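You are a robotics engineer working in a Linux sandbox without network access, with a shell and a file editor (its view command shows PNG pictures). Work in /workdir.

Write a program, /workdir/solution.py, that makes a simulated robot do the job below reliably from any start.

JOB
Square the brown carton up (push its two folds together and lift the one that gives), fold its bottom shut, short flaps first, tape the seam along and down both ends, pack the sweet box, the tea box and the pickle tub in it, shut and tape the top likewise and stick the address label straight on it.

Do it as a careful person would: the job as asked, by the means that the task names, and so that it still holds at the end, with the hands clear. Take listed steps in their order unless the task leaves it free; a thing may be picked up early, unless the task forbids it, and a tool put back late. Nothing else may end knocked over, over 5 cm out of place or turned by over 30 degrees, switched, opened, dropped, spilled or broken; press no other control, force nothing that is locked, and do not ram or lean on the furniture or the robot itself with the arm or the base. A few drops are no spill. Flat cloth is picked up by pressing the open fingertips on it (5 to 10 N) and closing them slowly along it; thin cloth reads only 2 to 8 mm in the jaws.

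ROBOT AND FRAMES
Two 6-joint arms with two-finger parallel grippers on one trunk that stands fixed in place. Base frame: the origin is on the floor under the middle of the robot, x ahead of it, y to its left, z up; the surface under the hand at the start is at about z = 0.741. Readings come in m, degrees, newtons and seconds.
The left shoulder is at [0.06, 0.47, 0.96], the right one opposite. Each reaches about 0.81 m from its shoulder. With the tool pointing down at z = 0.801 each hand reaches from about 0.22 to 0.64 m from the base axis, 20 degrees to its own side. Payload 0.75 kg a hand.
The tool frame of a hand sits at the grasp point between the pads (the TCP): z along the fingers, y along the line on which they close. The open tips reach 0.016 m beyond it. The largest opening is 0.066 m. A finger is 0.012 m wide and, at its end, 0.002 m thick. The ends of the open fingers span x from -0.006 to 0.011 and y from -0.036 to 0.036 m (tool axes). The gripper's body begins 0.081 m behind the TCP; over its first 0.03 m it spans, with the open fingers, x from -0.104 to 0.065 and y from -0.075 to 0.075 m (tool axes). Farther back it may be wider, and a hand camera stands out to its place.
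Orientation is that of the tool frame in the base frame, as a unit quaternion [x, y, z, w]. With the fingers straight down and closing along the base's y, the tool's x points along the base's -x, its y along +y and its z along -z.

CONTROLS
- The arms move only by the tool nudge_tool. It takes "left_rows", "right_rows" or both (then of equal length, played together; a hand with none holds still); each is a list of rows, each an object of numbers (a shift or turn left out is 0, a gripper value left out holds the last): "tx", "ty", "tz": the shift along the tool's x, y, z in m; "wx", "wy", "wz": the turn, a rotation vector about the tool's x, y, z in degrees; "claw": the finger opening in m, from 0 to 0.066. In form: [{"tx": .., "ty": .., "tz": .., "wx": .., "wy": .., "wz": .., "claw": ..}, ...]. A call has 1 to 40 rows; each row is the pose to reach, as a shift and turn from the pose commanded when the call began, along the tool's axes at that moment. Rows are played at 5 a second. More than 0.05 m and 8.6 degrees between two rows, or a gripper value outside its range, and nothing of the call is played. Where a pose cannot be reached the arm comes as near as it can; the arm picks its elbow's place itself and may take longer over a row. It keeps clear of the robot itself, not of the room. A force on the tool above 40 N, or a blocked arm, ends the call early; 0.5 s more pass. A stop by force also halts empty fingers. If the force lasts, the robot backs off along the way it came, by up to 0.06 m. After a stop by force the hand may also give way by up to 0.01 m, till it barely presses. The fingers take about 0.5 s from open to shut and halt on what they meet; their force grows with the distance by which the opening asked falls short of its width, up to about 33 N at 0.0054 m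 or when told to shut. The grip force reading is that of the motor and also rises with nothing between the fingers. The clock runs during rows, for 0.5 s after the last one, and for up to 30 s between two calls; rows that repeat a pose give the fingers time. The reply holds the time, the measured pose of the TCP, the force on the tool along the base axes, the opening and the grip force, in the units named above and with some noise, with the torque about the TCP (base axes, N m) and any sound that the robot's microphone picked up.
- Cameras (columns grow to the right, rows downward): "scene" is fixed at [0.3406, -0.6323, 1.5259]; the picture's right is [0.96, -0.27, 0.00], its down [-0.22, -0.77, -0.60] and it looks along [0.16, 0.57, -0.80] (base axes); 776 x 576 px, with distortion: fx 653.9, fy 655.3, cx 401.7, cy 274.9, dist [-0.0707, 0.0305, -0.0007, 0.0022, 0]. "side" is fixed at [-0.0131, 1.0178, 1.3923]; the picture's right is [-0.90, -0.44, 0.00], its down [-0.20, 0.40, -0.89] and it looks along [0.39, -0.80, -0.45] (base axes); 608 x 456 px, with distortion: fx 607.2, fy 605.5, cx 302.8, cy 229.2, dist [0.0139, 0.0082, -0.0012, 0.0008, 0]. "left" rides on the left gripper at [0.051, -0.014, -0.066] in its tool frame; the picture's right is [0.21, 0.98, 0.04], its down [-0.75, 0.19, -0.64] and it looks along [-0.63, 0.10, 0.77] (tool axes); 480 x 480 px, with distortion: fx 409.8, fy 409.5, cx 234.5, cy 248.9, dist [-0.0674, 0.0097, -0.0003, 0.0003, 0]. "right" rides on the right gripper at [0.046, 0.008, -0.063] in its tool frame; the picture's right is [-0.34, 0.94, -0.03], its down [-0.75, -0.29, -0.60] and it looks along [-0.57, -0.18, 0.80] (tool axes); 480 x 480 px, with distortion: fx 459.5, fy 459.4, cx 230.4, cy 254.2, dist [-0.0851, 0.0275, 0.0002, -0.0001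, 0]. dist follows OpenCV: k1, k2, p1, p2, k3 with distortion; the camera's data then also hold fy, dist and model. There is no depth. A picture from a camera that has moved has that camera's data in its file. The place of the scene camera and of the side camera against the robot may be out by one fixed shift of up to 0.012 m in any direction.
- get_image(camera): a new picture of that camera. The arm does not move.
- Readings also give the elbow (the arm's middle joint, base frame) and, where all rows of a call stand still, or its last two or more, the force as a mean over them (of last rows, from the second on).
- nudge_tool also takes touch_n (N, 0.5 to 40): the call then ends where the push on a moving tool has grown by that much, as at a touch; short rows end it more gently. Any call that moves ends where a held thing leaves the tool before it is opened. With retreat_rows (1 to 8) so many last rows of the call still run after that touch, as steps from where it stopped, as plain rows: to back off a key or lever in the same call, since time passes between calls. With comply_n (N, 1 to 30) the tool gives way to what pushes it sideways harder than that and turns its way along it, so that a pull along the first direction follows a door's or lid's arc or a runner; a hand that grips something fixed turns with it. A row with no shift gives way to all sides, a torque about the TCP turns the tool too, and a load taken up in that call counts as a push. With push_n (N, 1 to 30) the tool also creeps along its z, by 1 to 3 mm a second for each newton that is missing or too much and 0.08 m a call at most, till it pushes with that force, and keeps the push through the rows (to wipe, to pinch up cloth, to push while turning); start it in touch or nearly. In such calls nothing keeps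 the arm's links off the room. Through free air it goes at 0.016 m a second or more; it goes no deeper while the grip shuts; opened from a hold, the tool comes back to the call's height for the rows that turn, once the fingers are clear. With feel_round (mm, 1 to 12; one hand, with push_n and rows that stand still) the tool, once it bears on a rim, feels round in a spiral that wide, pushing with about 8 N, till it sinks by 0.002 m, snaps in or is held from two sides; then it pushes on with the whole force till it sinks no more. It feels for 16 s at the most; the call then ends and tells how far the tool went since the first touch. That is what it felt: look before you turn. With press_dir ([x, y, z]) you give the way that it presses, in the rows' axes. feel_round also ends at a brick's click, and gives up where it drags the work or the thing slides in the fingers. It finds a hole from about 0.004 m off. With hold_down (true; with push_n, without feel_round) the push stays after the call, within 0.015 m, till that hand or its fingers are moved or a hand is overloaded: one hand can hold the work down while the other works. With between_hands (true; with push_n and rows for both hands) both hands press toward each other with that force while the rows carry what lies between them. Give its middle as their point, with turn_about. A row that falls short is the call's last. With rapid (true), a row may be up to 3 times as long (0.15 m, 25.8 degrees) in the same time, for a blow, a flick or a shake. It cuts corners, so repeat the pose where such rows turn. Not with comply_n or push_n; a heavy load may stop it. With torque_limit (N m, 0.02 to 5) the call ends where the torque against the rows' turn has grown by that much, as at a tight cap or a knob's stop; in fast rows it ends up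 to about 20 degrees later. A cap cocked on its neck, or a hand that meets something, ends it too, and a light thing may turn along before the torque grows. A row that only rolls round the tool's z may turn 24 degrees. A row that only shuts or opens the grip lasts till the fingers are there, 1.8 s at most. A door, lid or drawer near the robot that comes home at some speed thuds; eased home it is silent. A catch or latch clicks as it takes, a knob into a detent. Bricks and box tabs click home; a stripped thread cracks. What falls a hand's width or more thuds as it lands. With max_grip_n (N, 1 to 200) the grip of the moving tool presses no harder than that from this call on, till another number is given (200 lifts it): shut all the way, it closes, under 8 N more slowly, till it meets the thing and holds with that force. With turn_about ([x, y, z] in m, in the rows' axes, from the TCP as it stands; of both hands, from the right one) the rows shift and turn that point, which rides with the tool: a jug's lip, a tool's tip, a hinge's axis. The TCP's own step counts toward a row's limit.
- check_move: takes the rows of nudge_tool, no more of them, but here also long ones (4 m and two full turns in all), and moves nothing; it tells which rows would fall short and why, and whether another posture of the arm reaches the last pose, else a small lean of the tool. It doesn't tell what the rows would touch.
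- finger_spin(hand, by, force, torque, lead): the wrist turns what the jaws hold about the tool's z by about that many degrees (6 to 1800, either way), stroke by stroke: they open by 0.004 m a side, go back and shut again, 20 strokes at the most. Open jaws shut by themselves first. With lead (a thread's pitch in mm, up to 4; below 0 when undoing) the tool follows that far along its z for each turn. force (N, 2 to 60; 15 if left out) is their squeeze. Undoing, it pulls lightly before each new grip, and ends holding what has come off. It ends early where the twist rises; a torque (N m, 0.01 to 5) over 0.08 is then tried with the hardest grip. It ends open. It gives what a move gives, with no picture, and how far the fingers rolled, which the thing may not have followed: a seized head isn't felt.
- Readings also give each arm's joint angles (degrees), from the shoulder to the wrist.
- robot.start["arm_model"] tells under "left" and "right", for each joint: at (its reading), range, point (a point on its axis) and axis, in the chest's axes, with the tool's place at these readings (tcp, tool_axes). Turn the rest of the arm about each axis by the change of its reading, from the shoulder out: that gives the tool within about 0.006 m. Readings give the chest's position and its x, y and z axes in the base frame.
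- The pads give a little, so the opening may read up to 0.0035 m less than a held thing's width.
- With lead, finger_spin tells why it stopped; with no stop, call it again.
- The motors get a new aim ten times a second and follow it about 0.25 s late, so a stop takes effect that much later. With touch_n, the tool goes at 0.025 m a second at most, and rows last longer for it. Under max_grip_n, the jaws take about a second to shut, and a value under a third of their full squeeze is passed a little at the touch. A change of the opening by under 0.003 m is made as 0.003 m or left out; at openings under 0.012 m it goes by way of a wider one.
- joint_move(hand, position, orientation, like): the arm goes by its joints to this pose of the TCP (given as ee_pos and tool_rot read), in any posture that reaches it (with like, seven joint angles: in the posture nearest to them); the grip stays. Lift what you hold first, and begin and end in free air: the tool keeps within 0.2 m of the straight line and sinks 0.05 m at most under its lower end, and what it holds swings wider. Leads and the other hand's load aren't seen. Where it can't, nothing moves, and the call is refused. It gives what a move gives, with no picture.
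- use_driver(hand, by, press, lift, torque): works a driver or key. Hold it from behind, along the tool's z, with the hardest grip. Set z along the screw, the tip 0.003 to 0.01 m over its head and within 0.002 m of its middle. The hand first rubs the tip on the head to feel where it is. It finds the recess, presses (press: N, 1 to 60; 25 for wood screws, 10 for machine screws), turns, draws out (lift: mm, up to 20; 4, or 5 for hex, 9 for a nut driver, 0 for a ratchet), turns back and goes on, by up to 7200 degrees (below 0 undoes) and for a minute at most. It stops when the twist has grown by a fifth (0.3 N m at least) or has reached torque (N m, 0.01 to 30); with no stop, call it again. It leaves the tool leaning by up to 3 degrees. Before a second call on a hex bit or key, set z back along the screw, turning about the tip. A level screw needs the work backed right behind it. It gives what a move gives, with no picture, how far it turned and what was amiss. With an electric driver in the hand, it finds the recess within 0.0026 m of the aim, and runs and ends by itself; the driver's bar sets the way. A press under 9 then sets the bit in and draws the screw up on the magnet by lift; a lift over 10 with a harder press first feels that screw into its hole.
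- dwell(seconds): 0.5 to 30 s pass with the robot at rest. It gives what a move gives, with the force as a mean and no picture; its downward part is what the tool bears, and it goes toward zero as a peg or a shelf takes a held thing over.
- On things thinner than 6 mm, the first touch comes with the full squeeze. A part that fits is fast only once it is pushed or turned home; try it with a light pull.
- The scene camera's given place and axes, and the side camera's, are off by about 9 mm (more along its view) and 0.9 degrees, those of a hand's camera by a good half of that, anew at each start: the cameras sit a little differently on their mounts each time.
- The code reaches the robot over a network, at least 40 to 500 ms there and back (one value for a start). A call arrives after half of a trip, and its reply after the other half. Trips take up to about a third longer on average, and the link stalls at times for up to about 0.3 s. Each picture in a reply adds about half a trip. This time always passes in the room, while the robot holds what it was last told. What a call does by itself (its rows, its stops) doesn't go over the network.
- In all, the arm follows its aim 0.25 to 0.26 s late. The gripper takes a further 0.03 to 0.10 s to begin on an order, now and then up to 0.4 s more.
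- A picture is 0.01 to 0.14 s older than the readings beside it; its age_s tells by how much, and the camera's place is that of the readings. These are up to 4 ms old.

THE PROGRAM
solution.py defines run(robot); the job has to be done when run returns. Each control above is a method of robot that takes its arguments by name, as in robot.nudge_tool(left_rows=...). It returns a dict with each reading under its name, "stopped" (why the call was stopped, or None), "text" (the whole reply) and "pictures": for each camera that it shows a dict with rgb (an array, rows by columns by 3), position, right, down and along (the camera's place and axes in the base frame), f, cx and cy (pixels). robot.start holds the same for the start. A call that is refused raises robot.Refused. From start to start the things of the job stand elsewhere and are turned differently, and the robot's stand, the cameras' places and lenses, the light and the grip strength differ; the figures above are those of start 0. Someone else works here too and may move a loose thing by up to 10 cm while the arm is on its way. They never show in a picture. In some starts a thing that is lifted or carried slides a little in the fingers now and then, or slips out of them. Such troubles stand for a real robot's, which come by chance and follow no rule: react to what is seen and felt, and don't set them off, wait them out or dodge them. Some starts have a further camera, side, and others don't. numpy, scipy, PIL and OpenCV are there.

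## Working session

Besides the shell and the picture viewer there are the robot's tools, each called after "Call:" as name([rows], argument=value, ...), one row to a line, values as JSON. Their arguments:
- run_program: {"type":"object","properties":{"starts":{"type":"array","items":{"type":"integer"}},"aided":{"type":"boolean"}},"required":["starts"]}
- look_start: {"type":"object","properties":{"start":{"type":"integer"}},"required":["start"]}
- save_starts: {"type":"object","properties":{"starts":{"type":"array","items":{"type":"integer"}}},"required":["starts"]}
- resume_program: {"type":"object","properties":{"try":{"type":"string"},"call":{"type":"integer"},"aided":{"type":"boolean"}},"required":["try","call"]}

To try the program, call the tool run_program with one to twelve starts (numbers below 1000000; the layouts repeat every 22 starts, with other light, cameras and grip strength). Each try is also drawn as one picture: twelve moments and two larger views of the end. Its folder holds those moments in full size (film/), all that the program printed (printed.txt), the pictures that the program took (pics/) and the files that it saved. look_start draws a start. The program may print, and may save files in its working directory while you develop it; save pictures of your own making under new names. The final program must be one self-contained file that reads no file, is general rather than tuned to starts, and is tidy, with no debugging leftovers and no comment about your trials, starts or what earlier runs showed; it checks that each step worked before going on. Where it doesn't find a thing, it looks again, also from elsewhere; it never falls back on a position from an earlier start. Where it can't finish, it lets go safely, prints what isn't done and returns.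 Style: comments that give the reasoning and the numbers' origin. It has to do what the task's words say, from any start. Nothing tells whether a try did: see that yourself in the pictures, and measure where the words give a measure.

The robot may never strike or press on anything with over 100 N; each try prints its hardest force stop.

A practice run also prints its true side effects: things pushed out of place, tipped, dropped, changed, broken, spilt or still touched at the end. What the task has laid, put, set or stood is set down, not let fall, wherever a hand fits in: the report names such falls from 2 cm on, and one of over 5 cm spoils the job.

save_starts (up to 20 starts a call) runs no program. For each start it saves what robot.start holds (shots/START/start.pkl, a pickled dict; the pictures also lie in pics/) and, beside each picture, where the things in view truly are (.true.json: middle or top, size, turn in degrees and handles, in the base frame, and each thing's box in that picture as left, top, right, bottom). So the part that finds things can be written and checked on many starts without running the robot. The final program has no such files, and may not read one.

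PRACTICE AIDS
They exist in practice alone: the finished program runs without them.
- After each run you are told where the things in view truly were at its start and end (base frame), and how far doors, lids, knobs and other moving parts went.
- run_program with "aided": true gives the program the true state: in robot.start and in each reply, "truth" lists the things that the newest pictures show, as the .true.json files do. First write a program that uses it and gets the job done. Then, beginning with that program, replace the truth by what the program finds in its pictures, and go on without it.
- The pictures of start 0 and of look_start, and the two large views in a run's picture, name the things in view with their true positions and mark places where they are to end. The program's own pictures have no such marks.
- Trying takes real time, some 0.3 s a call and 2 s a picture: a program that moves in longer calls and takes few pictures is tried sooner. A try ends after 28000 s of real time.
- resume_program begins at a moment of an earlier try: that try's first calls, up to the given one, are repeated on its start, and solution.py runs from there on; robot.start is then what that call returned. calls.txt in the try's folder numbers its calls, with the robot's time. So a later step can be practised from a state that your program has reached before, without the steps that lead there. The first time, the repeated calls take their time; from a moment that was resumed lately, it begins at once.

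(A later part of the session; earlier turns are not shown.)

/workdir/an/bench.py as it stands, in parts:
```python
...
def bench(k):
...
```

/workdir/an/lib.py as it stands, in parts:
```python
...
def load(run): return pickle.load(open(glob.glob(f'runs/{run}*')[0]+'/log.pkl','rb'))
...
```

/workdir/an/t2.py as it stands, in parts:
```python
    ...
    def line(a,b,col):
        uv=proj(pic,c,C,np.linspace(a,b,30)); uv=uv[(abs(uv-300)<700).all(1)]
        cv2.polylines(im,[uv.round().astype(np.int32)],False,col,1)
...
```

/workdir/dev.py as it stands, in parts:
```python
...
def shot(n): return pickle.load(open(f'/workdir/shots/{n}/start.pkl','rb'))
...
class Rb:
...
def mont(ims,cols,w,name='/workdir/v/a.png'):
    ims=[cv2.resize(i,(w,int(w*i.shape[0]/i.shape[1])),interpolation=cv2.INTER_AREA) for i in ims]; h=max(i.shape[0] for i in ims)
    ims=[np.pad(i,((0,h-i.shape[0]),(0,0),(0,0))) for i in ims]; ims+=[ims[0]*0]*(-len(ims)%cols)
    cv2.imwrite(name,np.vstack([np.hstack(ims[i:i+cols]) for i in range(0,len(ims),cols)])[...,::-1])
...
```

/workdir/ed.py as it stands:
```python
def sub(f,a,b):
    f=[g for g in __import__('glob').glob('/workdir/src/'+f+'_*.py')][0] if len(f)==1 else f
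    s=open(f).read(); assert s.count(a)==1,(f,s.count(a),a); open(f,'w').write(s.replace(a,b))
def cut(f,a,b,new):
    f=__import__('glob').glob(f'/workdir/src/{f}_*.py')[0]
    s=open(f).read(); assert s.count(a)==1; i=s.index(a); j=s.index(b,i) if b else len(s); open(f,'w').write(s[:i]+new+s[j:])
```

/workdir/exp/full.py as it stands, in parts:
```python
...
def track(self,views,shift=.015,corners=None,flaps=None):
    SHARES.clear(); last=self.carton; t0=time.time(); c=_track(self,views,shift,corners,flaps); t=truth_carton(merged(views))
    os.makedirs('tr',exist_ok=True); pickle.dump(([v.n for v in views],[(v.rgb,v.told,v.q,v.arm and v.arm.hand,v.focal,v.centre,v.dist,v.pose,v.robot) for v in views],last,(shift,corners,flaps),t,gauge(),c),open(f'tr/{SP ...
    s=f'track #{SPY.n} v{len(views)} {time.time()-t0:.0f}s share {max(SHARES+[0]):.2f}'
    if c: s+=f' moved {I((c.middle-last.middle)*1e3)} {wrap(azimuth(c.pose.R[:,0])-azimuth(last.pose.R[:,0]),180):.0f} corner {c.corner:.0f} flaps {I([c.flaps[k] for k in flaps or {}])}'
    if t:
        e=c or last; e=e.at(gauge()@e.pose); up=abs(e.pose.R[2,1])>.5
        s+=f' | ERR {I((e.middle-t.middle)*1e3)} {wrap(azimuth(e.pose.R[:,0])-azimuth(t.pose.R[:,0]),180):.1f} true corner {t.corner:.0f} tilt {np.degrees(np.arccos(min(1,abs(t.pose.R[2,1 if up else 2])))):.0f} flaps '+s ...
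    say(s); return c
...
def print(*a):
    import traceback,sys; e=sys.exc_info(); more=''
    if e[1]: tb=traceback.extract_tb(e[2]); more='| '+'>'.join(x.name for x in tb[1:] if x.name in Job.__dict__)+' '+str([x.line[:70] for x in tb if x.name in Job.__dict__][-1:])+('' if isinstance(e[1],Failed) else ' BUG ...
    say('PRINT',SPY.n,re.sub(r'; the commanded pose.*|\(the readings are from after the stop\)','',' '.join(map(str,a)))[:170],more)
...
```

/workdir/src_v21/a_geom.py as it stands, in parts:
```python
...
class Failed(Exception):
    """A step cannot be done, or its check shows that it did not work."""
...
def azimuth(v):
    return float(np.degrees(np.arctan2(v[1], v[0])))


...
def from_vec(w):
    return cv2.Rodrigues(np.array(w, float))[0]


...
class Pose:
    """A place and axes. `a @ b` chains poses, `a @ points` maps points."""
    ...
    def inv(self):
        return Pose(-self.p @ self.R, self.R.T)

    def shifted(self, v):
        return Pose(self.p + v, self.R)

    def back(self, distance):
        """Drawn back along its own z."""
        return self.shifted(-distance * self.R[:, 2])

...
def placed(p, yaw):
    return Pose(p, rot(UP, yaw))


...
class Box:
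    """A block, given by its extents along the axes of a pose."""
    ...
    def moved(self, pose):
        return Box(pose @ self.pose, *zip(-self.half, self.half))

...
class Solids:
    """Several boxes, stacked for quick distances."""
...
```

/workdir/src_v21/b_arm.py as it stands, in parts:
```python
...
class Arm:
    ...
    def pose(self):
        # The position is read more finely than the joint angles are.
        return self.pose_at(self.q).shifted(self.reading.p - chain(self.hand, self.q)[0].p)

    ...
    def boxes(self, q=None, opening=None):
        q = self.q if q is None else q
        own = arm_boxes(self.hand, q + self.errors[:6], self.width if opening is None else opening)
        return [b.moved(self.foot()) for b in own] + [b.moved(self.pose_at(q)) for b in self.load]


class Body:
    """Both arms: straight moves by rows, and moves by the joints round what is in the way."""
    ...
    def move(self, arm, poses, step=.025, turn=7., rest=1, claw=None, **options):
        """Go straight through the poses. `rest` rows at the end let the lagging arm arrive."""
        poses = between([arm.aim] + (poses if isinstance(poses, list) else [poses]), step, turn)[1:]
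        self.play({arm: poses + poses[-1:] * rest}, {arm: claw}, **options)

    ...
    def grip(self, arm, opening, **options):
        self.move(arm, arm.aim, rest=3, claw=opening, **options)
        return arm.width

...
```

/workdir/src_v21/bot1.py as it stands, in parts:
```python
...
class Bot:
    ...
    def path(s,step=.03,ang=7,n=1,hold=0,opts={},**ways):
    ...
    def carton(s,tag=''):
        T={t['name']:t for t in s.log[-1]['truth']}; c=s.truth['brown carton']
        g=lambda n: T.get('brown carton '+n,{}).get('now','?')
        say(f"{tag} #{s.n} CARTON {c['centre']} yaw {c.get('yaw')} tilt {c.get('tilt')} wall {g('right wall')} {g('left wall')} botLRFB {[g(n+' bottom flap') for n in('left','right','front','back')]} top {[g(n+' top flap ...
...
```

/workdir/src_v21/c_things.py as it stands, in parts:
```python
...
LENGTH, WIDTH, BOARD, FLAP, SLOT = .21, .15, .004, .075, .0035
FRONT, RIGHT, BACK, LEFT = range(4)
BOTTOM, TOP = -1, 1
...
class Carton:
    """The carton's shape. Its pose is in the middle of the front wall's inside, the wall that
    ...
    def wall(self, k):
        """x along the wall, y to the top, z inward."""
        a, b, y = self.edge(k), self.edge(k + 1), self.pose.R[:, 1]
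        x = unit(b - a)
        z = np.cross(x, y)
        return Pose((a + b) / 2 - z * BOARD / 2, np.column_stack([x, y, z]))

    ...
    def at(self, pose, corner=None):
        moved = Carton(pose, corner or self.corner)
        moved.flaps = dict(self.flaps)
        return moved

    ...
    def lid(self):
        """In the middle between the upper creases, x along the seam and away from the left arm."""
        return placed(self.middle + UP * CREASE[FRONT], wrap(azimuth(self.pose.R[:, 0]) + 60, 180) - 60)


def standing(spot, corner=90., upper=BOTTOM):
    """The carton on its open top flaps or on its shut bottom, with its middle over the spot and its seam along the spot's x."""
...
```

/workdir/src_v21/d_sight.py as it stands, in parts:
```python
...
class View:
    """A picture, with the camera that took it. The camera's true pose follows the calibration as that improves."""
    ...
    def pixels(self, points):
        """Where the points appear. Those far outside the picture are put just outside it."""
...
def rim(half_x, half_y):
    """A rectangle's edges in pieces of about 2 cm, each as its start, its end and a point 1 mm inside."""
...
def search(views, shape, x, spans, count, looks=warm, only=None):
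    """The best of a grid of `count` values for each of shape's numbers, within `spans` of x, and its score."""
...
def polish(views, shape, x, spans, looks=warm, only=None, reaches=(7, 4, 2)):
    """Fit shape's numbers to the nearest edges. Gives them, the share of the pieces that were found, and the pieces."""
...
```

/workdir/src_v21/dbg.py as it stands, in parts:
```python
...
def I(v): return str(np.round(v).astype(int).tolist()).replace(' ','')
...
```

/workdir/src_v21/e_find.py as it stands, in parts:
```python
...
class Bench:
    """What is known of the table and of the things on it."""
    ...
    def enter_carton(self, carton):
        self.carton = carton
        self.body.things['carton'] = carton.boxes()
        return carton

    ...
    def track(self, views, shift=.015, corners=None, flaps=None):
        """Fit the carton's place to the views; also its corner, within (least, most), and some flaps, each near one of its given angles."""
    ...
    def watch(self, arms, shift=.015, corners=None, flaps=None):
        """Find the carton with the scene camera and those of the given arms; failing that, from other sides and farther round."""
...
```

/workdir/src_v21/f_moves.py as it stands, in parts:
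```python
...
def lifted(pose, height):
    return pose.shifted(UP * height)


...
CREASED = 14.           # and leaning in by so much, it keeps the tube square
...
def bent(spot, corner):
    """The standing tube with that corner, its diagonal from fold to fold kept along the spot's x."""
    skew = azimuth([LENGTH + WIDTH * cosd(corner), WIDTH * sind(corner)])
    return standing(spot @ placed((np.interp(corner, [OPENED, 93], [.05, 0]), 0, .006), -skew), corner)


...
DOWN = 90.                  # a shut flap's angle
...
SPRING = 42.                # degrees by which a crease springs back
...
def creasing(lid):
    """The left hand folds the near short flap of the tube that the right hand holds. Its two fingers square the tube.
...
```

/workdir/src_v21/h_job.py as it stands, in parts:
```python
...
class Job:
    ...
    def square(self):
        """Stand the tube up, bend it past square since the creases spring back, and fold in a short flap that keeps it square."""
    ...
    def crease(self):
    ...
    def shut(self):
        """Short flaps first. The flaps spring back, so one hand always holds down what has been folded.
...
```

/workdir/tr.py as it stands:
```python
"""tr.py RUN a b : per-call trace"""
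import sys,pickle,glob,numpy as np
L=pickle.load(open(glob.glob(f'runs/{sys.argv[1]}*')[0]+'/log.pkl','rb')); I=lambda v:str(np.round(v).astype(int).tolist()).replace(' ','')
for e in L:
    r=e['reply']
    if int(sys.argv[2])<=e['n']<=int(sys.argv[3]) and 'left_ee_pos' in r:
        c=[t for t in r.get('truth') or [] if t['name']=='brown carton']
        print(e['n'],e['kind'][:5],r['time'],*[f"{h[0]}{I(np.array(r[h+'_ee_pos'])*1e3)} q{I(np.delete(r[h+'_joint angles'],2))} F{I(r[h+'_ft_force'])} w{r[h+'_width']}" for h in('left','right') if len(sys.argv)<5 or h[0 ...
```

View /workdir/v/a.png

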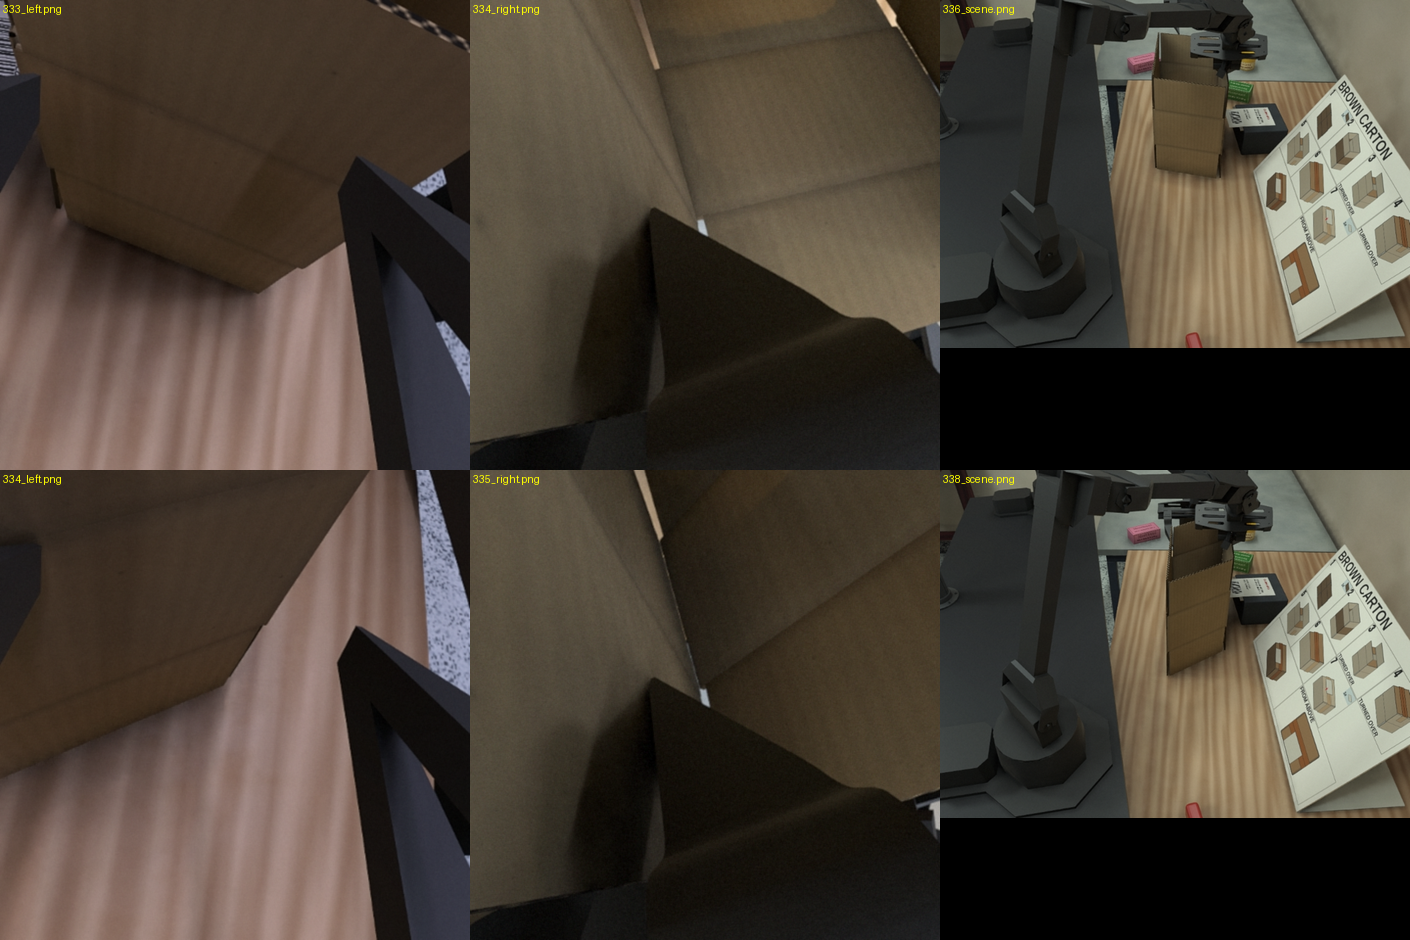

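```bash
cd /workdir && sed -n 1,175p src/d_sight.py
```

```text
# ======================================================================== seeing

def told_pose(picture):
    return Pose(picture['position'], axes_zx(picture['along'], np.array(picture['right'])))


# Assumed until a camera's cast is known. It errs toward blue, since under too yellow a guess card would not count as card.
FIRST_CAST = np.array([0, -.08, -.08])


class View:
    """A picture, with the camera that took it. The camera's true pose follows the calibration as that improves."""

    def __init__(self, picture, body, arm=None):
        self.rgb, self.body, self.arm = picture['rgb'], body, arm
        self.told, self.q = told_pose(picture), arm and arm.q
        self.focal = np.array([picture['f'], picture.get('fy', picture['f'])])
        self.centre, self.dist = np.array([picture['cx'], picture['cy']]), picture.get('dist', np.zeros(5))
        self.size = np.array(self.rgb.shape[1::-1])
        # Logarithms: brightness, red against green, green against blue. Shade changes only the first.
        r, g, b = cv2.split(np.log(cv2.GaussianBlur(self.rgb.astype(np.float32), (0, 0), .6) + 6))
        self.tones = np.dstack([(r + g + b) / 3, r - g, g - b])
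        # Of its own arm, a hand's camera sees the fingers and what they carry.
        self.robot = Solids(TRUNK + [b for a in body.arms for b in a.boxes()[len(BODY) * (a is arm):]])
        self.place()

    def place(self):
        errors = self.arm.errors[12:] if self.arm else self.body.scene_errors
        self.pose = self.told @ Pose(errors[:3], from_vec(errors[3:]))
        if self.arm:
            self.pose = self.arm.pose_at(self.q) @ chain(self.arm.hand, self.q)[0].inv() @ self.pose

    def pixels(self, points):
        """Where the points appear. Those far outside the picture are put just outside it."""
        local = (points - self.pose.p) @ self.pose.R
        x, y = (np.clip(local[..., k] / np.maximum(local[..., 2], 1e-4), -1, 1) for k in (0, 1))
        k1, k2, p1, p2, _ = self.dist
        r = x * x + y * y
        scale = 1 + r * (k1 + r * k2) + 2 * (p1 * y + p2 * x)
        return np.stack([x * scale + p2 * r, y * scale + p1 * r], -1) * self.focal + self.centre

    def ground(self, pixels, height):
        """The points at that height which appear at the pixels."""
        flat = cv2.undistortPoints(((pixels - self.centre) / self.focal).reshape(-1, 1, 2), np.eye(3), np.array(self.dist))
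        rays = np.column_stack([flat[:, 0], np.ones(len(flat))]) @ self.pose.R.T
        return self.pose.p + rays * ((height - self.pose.p[2]) / np.minimum(rays[:, 2:], -.05))

    @property
    def cast(self):
        return np.float32(self.body.casts.get(self.arm, FIRST_CAST))

    def tones_at(self, pixels):
        flat = pixels.reshape(len(pixels), -1, 2).astype(np.float32)
        tones = cv2.remap(self.tones, flat, None, cv2.INTER_LINEAR, borderMode=cv2.BORDER_CONSTANT, borderValue=(np.nan,) * 3)
        return tones.reshape(*pixels.shape[:-1], 3) - self.cast

    def sees(self, points, boxes=(), margin=.003):
        """Whether each point lies in the picture, hidden neither by the robot nor by the boxes."""
        at = self.pixels(points)
        seen = ((at > 4) & (at < self.size - 5)).all(1) & ~self.robot.hide(self.pose.p, points, margin)
        return seen & ~Solids(boxes).hide(self.pose.p, points, -.0003) if len(boxes) else seen


def warm(tones):
    """Card, tape and wood, as against the robot, the floor and paper."""
    return (tones[..., 1] + tones[..., 2] > .18) & (tones[..., 1] > -.15) & (tones[..., 2] > .02)


def pale(tones):
    return (np.abs(tones[..., 1:]).max(-1) < .22) & (tones[..., 0] > 4.4)


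@lru_cache(maxsize=None)
def rim(half_x, half_y):
    """A rectangle's edges in pieces of about 2 cm, each as its start, its end and a point 1 mm inside."""
    corners = np.array([(1, 1, 0), (-1, 1, 0), (-1, -1, 0), (1, -1, 0)]) * [half_x, half_y, 0]
    pieces = []
    for a, b in zip(corners, np.roll(corners, -1, 0)):
        n = max(1, round(norm(b - a) / .022))
        pieces += [a + np.outer(k + np.array([.1, .9, .5]), b - a) / n + np.outer([0, 0, .001], np.cross(UP, unit(b - a)))
                   for k in range(n)]
    return np.array(pieces)


class Edges:
    """The pieces of edge that a view should show of some plates, and how much each shift of a
    piece across itself, by up to `reach` pixels, looks like the end of an even face."""

    def __init__(self, view, plates, reach, looks=warm, only=None):
        self.view, self.reach = view, reach
        local, index = [np.zeros((0, 3, 3))], []
        for k in range(len(plates)) if only is None else only:
            facing = unit(view.pose.p - plates[k].pose.p) @ plates[k].pose.R[:, 2]
            if abs(facing) > .12:
                local.append(rim(*plates[k].half[:2].round(4)) + UP * np.sign(facing) * plates[k].half[2])
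                index += [k] * len(local[-1])
        self.local, self.index = np.concatenate(local), np.array(index, int)
        if index:
            start, end, inside = self.points(plates).transpose(1, 0, 2)
            # Where the face runs on into the next plate, as over an unbent crease, there is no edge to see.
            seen = view.sees(inside, plates) & (np.abs(Solids(plates).distance(2.5 * (start + end) - 4 * inside)) > .0005)
            self.local, self.index = self.local[seen], self.index[seen]
        start, end, inside = view.pixels(self.points(plates)).transpose(1, 0, 2)
        self.middle, normal = (start + end) / 2, (end - start)[:, ::-1] * [1, -1]
        normal *= np.sign(((self.middle - inside) * normal).sum(1, keepdims=True))
        self.normal = normal / (np.linalg.norm(normal, axis=1, keepdims=True) + 1e-9)
        self.evidence = np.zeros((0, 2 * reach + 1), np.float32)
        if len(start):
            along = start[:, None] + np.linspace(0, 1, 7)[:, None] * (end - start)[:, None]
            profile = view.tones_at(along[:, :, None] + np.arange(-reach - 7, reach + 2)[:, None] * self.normal[:, None, None]).mean(1)
            at = {k: profile[:, 7 + k:8 + k + 2 * reach] for k in range(-7, 2)}
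            step, uneven = (np.linalg.norm(d * [1, 3, 2], axis=2)
                            for d in (at[1] - at[-1], (at[-2] + at[-3]) / 2 - (at[-5] + at[-6] + at[-7]) / 3))
            # Asking for an even inside passes over the wood's grain and the far side of the board's cut edge.
            self.evidence = np.nan_to_num(np.log1p(step / .03) * np.exp(-(uneven / (.06 + .2 * step)) ** 2)
                                          * looks(at[-3])).astype(np.float32)

    def points(self, plates):
        R, p = np.array([b.pose.R for b in plates]), np.array([b.pose.p for b in plates])
        return self.local @ R[self.index].transpose(0, 2, 1) + p[self.index, None]

    def shifts(self, plates):
        return ((self.view.pixels(self.points(plates)[:, :2]).mean(1) - self.middle) * self.normal).sum(1)

    def match(self):
        """Each piece's best shift, to a fraction of a pixel, and a weight for it."""
        k = np.clip(self.evidence.argmax(1), 1, 2 * self.reach - 1)
        a, b, c = (self.evidence[np.arange(len(k)), k + d] for d in (-1, 0, 1))
        self.found = k - self.reach + np.clip(.5 * (a - c) / np.minimum(a - 2 * b + c, -1e-6), -.5, .5)
        self.weight = np.clip(b - GRAIN, 0, 1) * (b >= a) * (b >= c)
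        return self

    def misses(self, plates):
        return (self.shifts(plates) - self.found) * self.weight

    def hits(self, plates):
        return (self.weight > .25) & (np.abs(self.shifts(plates) - self.found) < 1.3)

    def share(self, plates):
        return self.hits(plates).sum() / (len(self.found) + 8)


GRAIN = .6          # the evidence that a picture's grain gives by itself


def search(views, shape, x, spans, count, looks=warm, only=None):
    """The best of a grid of `count` values for each of shape's numbers, within `spans` of x, and its score."""
    x, spans = np.array(x, float), np.array(spans, float)
    steps = np.diag(spans)[spans > 0]
    grid = np.array(list(itertools.product(np.linspace(-1, 1, count), repeat=len(steps))), np.float32)
    scores = -1e-3 * (grid ** 2).sum(1)
    for view in views:
        edges = Edges(view, shape(x), 1, looks, only)
        if len(edges.index):
            slopes = np.array([edges.shifts(shape(x + .1 * step)) * 10 for step in steps], np.float32)
            edges = Edges(view, shape(x), int(min(np.abs(slopes).sum(0).max(), 110)) + 1, looks, only)
            slack = int(np.median(np.linalg.norm(slopes, axis=0)) / (count - 1) + 1.5)
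            evidence = np.maximum(cv2.dilate(edges.evidence, np.ones((1, 2 * slack + 1))), GRAIN) - GRAIN
            shifts = np.clip((grid @ slopes + edges.reach + .5).astype(int), 0, 2 * edges.reach)
            scores += np.minimum(evidence, 1.5)[np.arange(len(evidence)), shifts].sum(1)
    return x + grid[scores.argmax()] @ steps, float(scores.max())


def flap_score(views, plates, k):
    """How well the views bear out the angle of plate k, a flap. Its crease tells nothing of that, and a missing edge counts against it."""
    edges = [Edges(view, plates, 3 if view.arm else 1, only=[k]) for view in views]
    evidence = np.concatenate([e.evidence.max(1)[e.local[:, :2, 1].max(1) > .001 - plates[k].half[1]] for e in edges])
    return (np.clip(evidence - GRAIN, 0, 1.5) - .3).sum()


def scan(views, shape, seeds, spans, looks=warm):
    """The best place among those within `spans` of any seed."""
    def best(places, spans, keep):
```

```bash
cd /workdir && cat > an/f404.py <<'EOF'
from dev import *
from PIL import Image
b=Body(Rb(shot(0)))
def view(f):
    p=json.load(open(f+'.json')); p['rgb']=np.array(Image.open(f+'.png').convert('RGB')); v=View(p,b); v.robot=Solids([Box(Pose(),(5,6),(5,6),(5,6))]); return v
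def true(front,back,corner):
    d=np.array(back)-front; az=azimuth(d)-corner
    c=standing(placed((0,0,0),az),corner); return c.at(Pose(front,c.pose.R).shifted(c.pose.R[:,2]*BOARD/2))
def fitcam(v,c,T=.02,A=3):
    m=c.middle
    def mv(x): return Pose(m+x[:3],from_vec(np.radians(x[3:])))@Pose(-m)
    sh=lambda x:[bx.moved(mv(np.array(x))) for bx in c.boxes()]
    out=[]
    for s in itertools.product((-T,0,T),repeat=3):
        x=search([v],sh,[*s,0,0,0],[.01]*3+[A]*3,5)[0]; x=search([v],sh,x,[.004]*3+[1]*3,5)[0]
        x,share,_=polish([v],sh,x,[.02]*3+[4]*3,reaches=(8,5,3,2)); out.append((share,list(x)))
    share,x=max(out); v.pose=mv(np.array(x)).inv()@v.pose; print('share',round(share,2),I(np.array(x[:3])*1e3),np.round(x[3:],1))
def draw(v,cs):
    im=np.clip(v.rgb*1.6,0,255).astype(np.uint8).copy()
    for c,col in zip(cs,((0,255,0),(255,0,0))):
        for bx in c.boxes():
            for a,e,_ in v.pixels(bx.pose@rim(*bx.half[:2].round(4))): cv2.line(im,tuple(a.astype(int).tolist()),tuple(e.astype(int).tolist()),col,1)
    return im
if __name__=='__main__':
    c=true([.312,-.032,.868],[.453,-.094,.868],78.6); print(azimuth(c.pose.R[:,0]),c.wall(LEFT).p,c.wall(BACK).p)
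    V=[view('runs/100_start404/pics/316_left'),view('runs/100_start404/pics/317_scene'),view('runs/102_start404/pics/333_left')]
    for v in V: fitcam(v,c)
    pickle.dump([v.pose for v in V],open('/tmp/poses.pkl','wb'))
    v=V[2]; tcp=v.pose@v.told.inv()@np.array([.4324,.099,.9879])
    sq=c.at(c.wall(BACK)@Carton(Pose(),90.).wall(BACK).inv(),90.); lid=placed(sq.lid.p,azimuth(sq.pose.R[:,0]))
    print('tcp in lid',I((lid.inv()@tcp)*1e3),'nominal',[I((lid.inv()@o[1][0].p)*1e3) for o in creasing(lid).options])
    B=Bench(b); spot=placed((.36,-.06,.742),-65); B.enter_carton(bent(lifted(spot,-.006),84)); print('prior',I(B.carton.middle*1e3),azimuth(B.carton.pose.R[:,0]))
    e=B.track(V[:2],.03,(12,92)); print('fit err',I((e.middle-c.middle)*1e3),azimuth(e.pose.R[:,0]),e.corner)
    mont([draw(v,[c,e]) for v in V],3,480)
EOF
./py an/f404.py
```

```text
-102.33587533944768 [0.41 0.04 0.87] [ 0.45 -0.09  0.87]
share 0.6 [-22,-12,-5] [-2.   4.7  3.1]
share 0.71 [-20,-10,-4] [-1.1  1.   3.7]
share 0.66 [2,-3,13] [-1.4  4.6  0.6]
tcp in lid [-181,7,64] nominal ['[-170,24,62]', '[-165,24,70]', '[-169,24,65]', '[-163,24,71]']
prior [363,-65,867] -98.46546099082187
fit err [0,0,0] -102.32299986187503 78.21007903084178
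```

View /workdir/v/a.png

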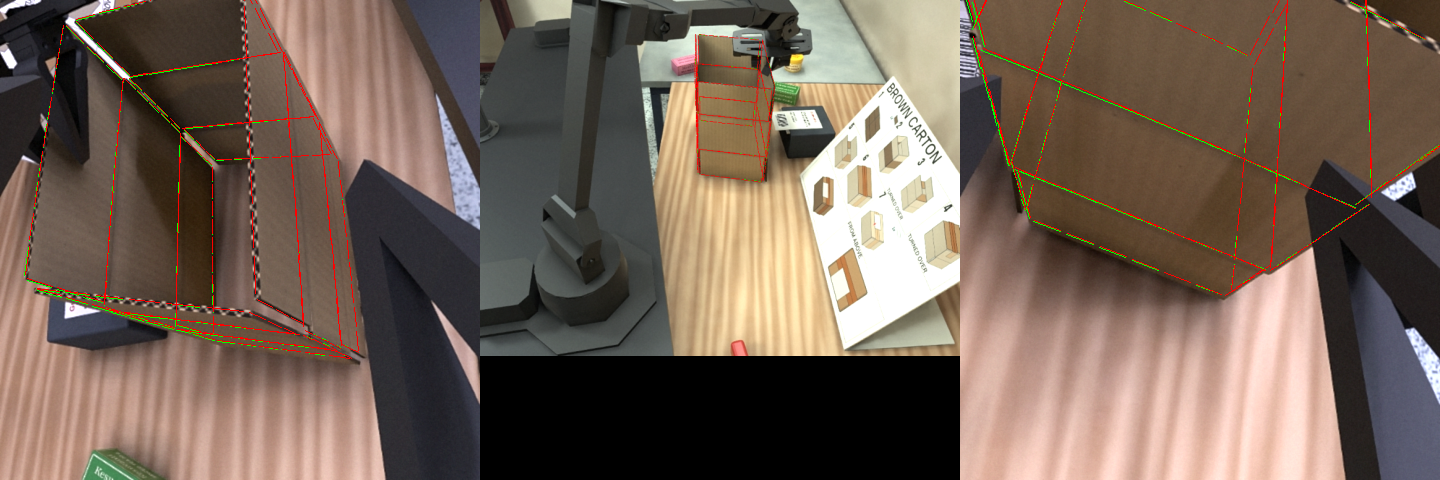

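```bash
cd /workdir && cat > an/f404b.py <<'EOF'
import sys; sys.path.insert(0,'an')
from f404 import *
c=true([.312,-.032,.868],[.453,-.094,.868],78.6)
v=view('runs/102_start404/pics/336_scene'); fitcam(v,c); P=v.pose
B=Bench(b)
for f in ('100_start404/pics/317_scene','100_start404/pics/329_scene','100_start404/pics/333_scene','100_start404/pics/344_scene'):
    w=view('runs/'+f); w.pose=P; B.enter_carton(c); e=B.track([w],.03,(60,100)); print(f,I((e.middle-c.middle)*1e3),round(azimuth(e.pose.R[:,0]),1),round(e.corner,1))
EOF
./py an/f404b.py; for d in runs/097_start* runs/095_start*; do echo $d $(sed -n '/-- squaring/,/-- setting it in place/p' $d/log.txt 2>/dev/null | grep track | tail -3 | sed 's/.*moved//; s/true corner/tc/' | cut -c1-85 | head -2); done
```

```text
share 0.7 [-11,-10,-3] [-1.3  0.6 -0.6]
100_start404/pics/317_scene [-9,-2,0] -98.1 77.9
100_start404/pics/329_scene [-1,-15,-2] -102.6 91.2
100_start404/pics/333_scene [-1,-16,-1] -102.6 91.0
100_start404/pics/344_scene [-1,-14,-3] -102.4 90.2
runs/097_start316
runs/097_start330
runs/097_start331
runs/097_start332
runs/097_start333
runs/097_start335
runs/097_start337
runs/097_start338
runs/097_start340
runs/097_start345
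runs/097_start350
runs/097_start360
runs/095_start304 [3,7,4] 0 corner 77 flaps [] | ERR [1,1,3] 0.6 tc 78 tilt 0 flaps [] [-4,0,-1] 0 corner 90 flaps [48] | ERR [1,0,1] -0.4 tc 90 tilt 0 flaps [50]
runs/095_start305 [4,9,2] 0 corner 76 flaps [] | ERR [0,0,0] 0.4 tc 77 tilt 0 flaps [] [-1,5,0] 0 corner 86 flaps [54] | ERR [0,1,1] 0.3 tc 87 tilt 0 flaps [52]
runs/095_start306 [14,-6,5] -6 corner 98 flaps [2] | ERR [3,-1,2] 0.1 tc 100 tilt 0 flaps [2] [-1,-4,0] 0 corner 93 flaps [39] | ERR [3,-1,2] 0.0 tc 94 tilt 0 flaps [38]
runs/095_start312 [11,12,4] -0 corner 74 flaps [] | ERR [3,-1,3] -0.1 tc 74 tilt 0 flaps [] [5,6,-2] -1 corner 87 flaps [56] | ERR [4,-1,1] -0.3 tc 87 tilt 0 flaps [53]
runs/095_start313 [0,0,2] 0 corner 82 flaps [] | ERR [0,1,0] 0.2 tc 82 tilt 0 flaps [] [-4,0,2] 1 corner 87 flaps [54] | ERR [0,1,2] 0.3 tc 88 tilt 0 flaps [52]
runs/095_start314 [1,-7,2] 1 corner 82 flaps [] | ERR [1,2,0] 0.4 tc 83 tilt 0 flaps [] [-2,2,0] 1 corner 86 flaps [53] | ERR [1,2,1] 0.3 tc 88 tilt 0 flaps [52]
runs/095_start315 [2,-3,3] 1 corner 80 flaps [] | ERR [0,1,2] 0.3 tc 81 tilt 0 flaps [] [-5,1,-2] 1 corner 88 flaps [54] | ERR [0,1,-1] 0.3 tc 88 tilt 0 flaps [52]
runs/095_start316 [3,-9,2] -0 corner 92 flaps [2] | ERR [4,-1,0] -0.2 tc 92 tilt 0 flaps [3] [0,1,-1] 0 corner 88 flaps [52] | ERR [4,-1,-1] -0.4 tc 89 tilt 0 flaps [52]
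runs/095_start317 [5,4,2] -0 corner 80 flaps [] | ERR [1,1,1] -0.1 tc 80 tilt 0 flaps [] [0,2,0] 0 corner 87 flaps [56] | ERR [1,0,1] -0.1 tc 87 tilt 0 flaps [54]
runs/095_start318 [4,-5,-1] 1 corner 80 flaps [] | ERR [0,0,-2] 0.7 tc 82 tilt 0 flaps [] [1,1,1] 0 corner 88 flaps [55] | ERR [2,-1,-1] -0.4 tc 88 tilt 0 flaps [52]
runs/095_start319 [5,9,1] -0 corner 76 flaps [] | ERR [2,2,0] 0.2 tc 76 tilt 0 flaps [] [-1,1,0] 0 corner 89 flaps [54] | ERR [2,1,0] -0.1 tc 89 tilt 0 flaps [53]
runs/095_start320 [4,-5,4] 0 corner 81 flaps [] | ERR [2,0,3] 0.2 tc 82 tilt 0 flaps [] [1,5,0] 2 corner 86 flaps [56] | ERR [0,1,1] 1.0 tc 88 tilt 1 flaps [52]
```

```bash
cd /workdir && cat > an/f404c.py <<'EOF'
import sys; sys.path.insert(0,'an')
from f404 import *
c=true([.312,-.032,.868],[.453,-.094,.868],78.6)
v=view('runs/102_start404/pics/336_scene'); fitcam(v,c); P=v.pose
B=Bench(b); D='runs/100_start404/pics/'
w=view(D+'317_scene'); w.pose=P; B.enter_carton(c); t=B.track([w],.03,(60,100))
sq=t.at(t.wall(BACK)@Carton(Pose(),90.).wall(BACK).inv(),90.)
for fs in (('329_scene','328_left'),('333_scene','332_left'),('344_scene','338_left','343_right')):
    V=[view(D+f) for f in fs]; V[0].pose=P; B.enter_carton(c); t=B.track(V[:1],.03,(60,100))
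    for v in V[1:]: fitcam(v,t)
    for shift in (.015,.03):
      for fl in ((50,34,18,0),(0,18,34,50)):
        B.enter_carton(sq); e=B.track(V,shift,(80,96),{(LEFT,BOTTOM):fl}); print(fs[1],shift,fl,e and (I((e.middle-t.middle)*1e3),round(e.corner),round(e.flaps[LEFT,BOTTOM])))
EOF
./py an/f404c.py; ls runs/09[25]_start*/tr 2>/dev/null | wc -l; ls -d runs/*/tr | wc -l; ls an | tr '\n' ' '
```

```text
share 0.7 [-11,-10,-3] [-1.3  0.6 -0.6]
share 0.54 [-14,-12,2] [-0.8  4.3 -0.6]
328_left 0.015 (50, 34, 18, 0) ('[0,0,0]', 91, 2)
328_left 0.015 (0, 18, 34, 50) ('[0,0,0]', 91, 0)
328_left 0.03 (50, 34, 18, 0) ('[0,0,0]', 91, 0)
328_left 0.03 (0, 18, 34, 50) ('[0,0,0]', 91, 0)
share 0.54 [-11,19,-19] [1.6 4.1 0.9]
332_left 0.015 (50, 34, 18, 0) ('[-1,0,0]', 90, 3)
332_left 0.015 (0, 18, 34, 50) ('[-1,0,0]', 90, 3)
332_left 0.03 (50, 34, 18, 0) ('[-1,0,1]', 90, 4)
332_left 0.03 (0, 18, 34, 50) ('[-1,0,1]', 90, 4)
share 0.46 [-16,-4,-3] [ 0.9  4.3 -0.2]
share 0.63 [4,10,5] [ 1.2  0.1 -1. ]
338_left 0.015 (50, 34, 18, 0) ('[0,0,1]', 91, 1)
338_left 0.015 (0, 18, 34, 50) ('[0,0,0]', 90, 0)
338_left 0.03 (50, 34, 18, 0) ('[0,0,0]', 91, 1)
338_left 0.03 (0, 18, 34, 50) ('[0,0,0]', 90, 0)
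494
140
003_start0_cams.pkl 003_start5_cams.pkl again.py bench.py bend.py cal_10.pkl cal_13.pkl cal_16.pkl cal_2.pkl cal_23.pkl cal_3.pkl cal_7.pkl cal_8.pkl calls.py casts.py chk.py col.py conf.py design.py drag.py drag2.py dry.py dry_stubs.py ends.py errmodel.py extreme.py f404.py f404b.py f404c.py fill2.py fill8.py fing.py flapeval.py flapprof.py flatfit.py furn.pkl gap.py gq.py gs.py gunlay.py gunpic.py hits.py hover.py ingun.py j317.py jm.py lab.py lay.pkl layouts.py lg.py lib.py mask.py mkbench.py mklay.py near.py nl.py nl2.py nl8.py nlest.py null.py ortho.py p1.py p2.py p3.py p4.py pk.py planwhy.py plays.py raise.py replan.py resurvey.py retrack.py retrack2.py rg.py rg2.py roller.py roof.py scene_err.pkl shotcam.py slide.py slides.py sq.py st2.py stations.py steep.py stiff.py stray.py swing.py t1.py t2.py t3.py t4.py t5.py t6.py t7.py t8.py t9.py tab.py tab2.py tables.pkl tape.py taped2.py tilt.py tones.py top.py top2.py top8.py tr.py truecam.py truegun.py w316.py wring.py 
```

```bash
cd /workdir && cat > e100.py <<'EOF'
from ed import sub, cut
sub('h','''        if not any(self.crease() for _ in range(3)):
            raise Failed('the first short flap does not stay in')
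        body.grip(right, .03)
        body.move(right, lifted(right.aim.back(.03), .012))
        bench.watch(body.arms, corners=(80, 96), flaps={(LEFT, BOTTOM): (50, 34, 18)})
''','''        # The first look is needed too, since the jaws draw the tube a little their way as they shut.
        for _ in range(3):
            if self.creased([self.left]):
                break
            self.crease()
        body.grip(right, .03)
        body.move(right, lifted(right.aim.back(.03), .012))
        if not self.creased(body.arms):
            raise Failed('the first short flap does not stay in')

    def creased(self, arms):
        """Find the tube, and see whether its first short flap leans in. In doubt, it counts as upright."""
        corner = self.bench.carton.corner
        return self.bench.watch(arms, corners=(corner - 10, corner + 10), flaps={(LEFT, BOTTOM): (0, 18, 34, 50)}).flaps[LEFT, BOTTOM] > CREASED
''')
sub('h','''        bench.enter_carton(square)
        return bench.watch([left], corners=(80, 96), flaps={(LEFT, BOTTOM): (50, 34, 18, 0)}).flaps[LEFT, BOTTOM] > CREASED
''','''        square.flaps[LEFT, BOTTOM] = DOWN - SPRING
        bench.enter_carton(square)
''')
EOF
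./py e100.py; cat an/retrack2.py | head -30
```

```text
"""redo the tracker calls with flaps; print the wrong ones"""
import dev
from dev import *
exec(open('an/tr.py').read().split('def draw')[0].split('from dev import *')[1])
class B: things={}
R=[]
for d in sorted(sum((glob.glob('runs/'+a) for a in sys.argv[2:]),[]))[int(sys.argv[1])::2]:
    run=d[5:]
    try: J=unp(f'runs/{run}/ck_s2.pkl')[2]
    except Exception: continue
    body=B(); body.casts={(k.hand if k else None):v for k,v in (getattr(J.body,'casts',None) or J.bench.sight.casts).items()}
    for n in sorted(int(os.path.basename(f)[:-4]) for f in glob.glob(f'runs/{run}/tr/*.pkl')):
        views,last,args,t,c0=load(run,n)
        if not t or not args[2] or args[0]>.031: continue
        raw=unp(f'runs/{run}/tr/{n}.pkl')[4]
        for v in views: v.body=body
        b=Bench.__new__(Bench); b.body=body; b.carton=last; t0=time.time(); c=b.track(views,*args); dt=time.time()-t0
        if not c or not c0:
            if c or c0: print(run,n,'old',bool(c0),'new',bool(c))
            continue
        tr=np.array([raw.flaps[(min(range(4),key=lambda k:t.wall(k).R[:,2]@-c.wall(key[0]).R[:,2]),t.upper)] for key in args[2]])
        e=[np.nan_to_num(np.abs([q.flaps[k] for k in args[2]]-tr)).max() for q in(c0,c)]; p=[norm((q.middle-t.middle)[:2])*1e3 for q in(c0,c)]
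        R.append(e+p+[dt])
        if max(e)>8 or p[1]>p[0]+2: print(run,n,I(np.nan_to_num(tr,nan=999)),'prior',I([v[0] for v in args[2].values()]),'old',I([c0.flaps[k] for k in args[2]]),'new',I([c.flaps[k] for k in args[2]]),I(p),flush=True)
print(len(R),np.mean(R,0),np.max(R,0))
```

```bash
cd /workdir && ls && diff -r src src_v21
```

```text
__pycache__
an
crop.py
dev.py
dryall.sh
e1.py
e100.py
e_tmp.py
ed.py
exp
final_v17.py
final_v18.py
final_v21.py
last.sh
lg.sh
mk.sh
mock.py
mont.py
near.py
old
pics
py
res.py
runs
shots
sm.sh
solution.py
src
src_v11
src_v12
src_v13
src_v14
src_v15
src_v16
src_v17
src_v18
src_v19
src_v20
src_v21
start0
tr.py
v
diff -r src/h_job.py src_v21/h_job.py
340,344c340,341
<         # The first look is needed too, since the jaws draw the tube a little their way as they shut.
<         for _ in range(3):
<             if self.creased([self.left]):
<                 break
<             self.crease()
---
>         if not any(self.crease() for _ in range(3)):
>             raise Failed('the first short flap does not stay in')
347,353c344
<         if not self.creased(body.arms):
<             raise Failed('the first short flap does not stay in')
< 
<     def creased(self, arms):
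<         """Find the tube, and see whether its first short flap leans in. In doubt, it counts as upright."""
<         corner = self.bench.carton.corner
<         return self.bench.watch(arms, corners=(corner - 10, corner + 10), flaps={(LEFT, BOTTOM): (0, 18, 34, 50)}).flaps[LEFT, BOTTOM] > CREASED
---
>         bench.watch(body.arms, corners=(80, 96), flaps={(LEFT, BOTTOM): (50, 34, 18)})
382d372
<         square.flaps[LEFT, BOTTOM] = DOWN - SPRING
383a374
>         return bench.watch([left], corners=(80, 96), flaps={(LEFT, BOTTOM): (50, 34, 18, 0)}).flaps[LEFT, BOTTOM] > CREASED
```

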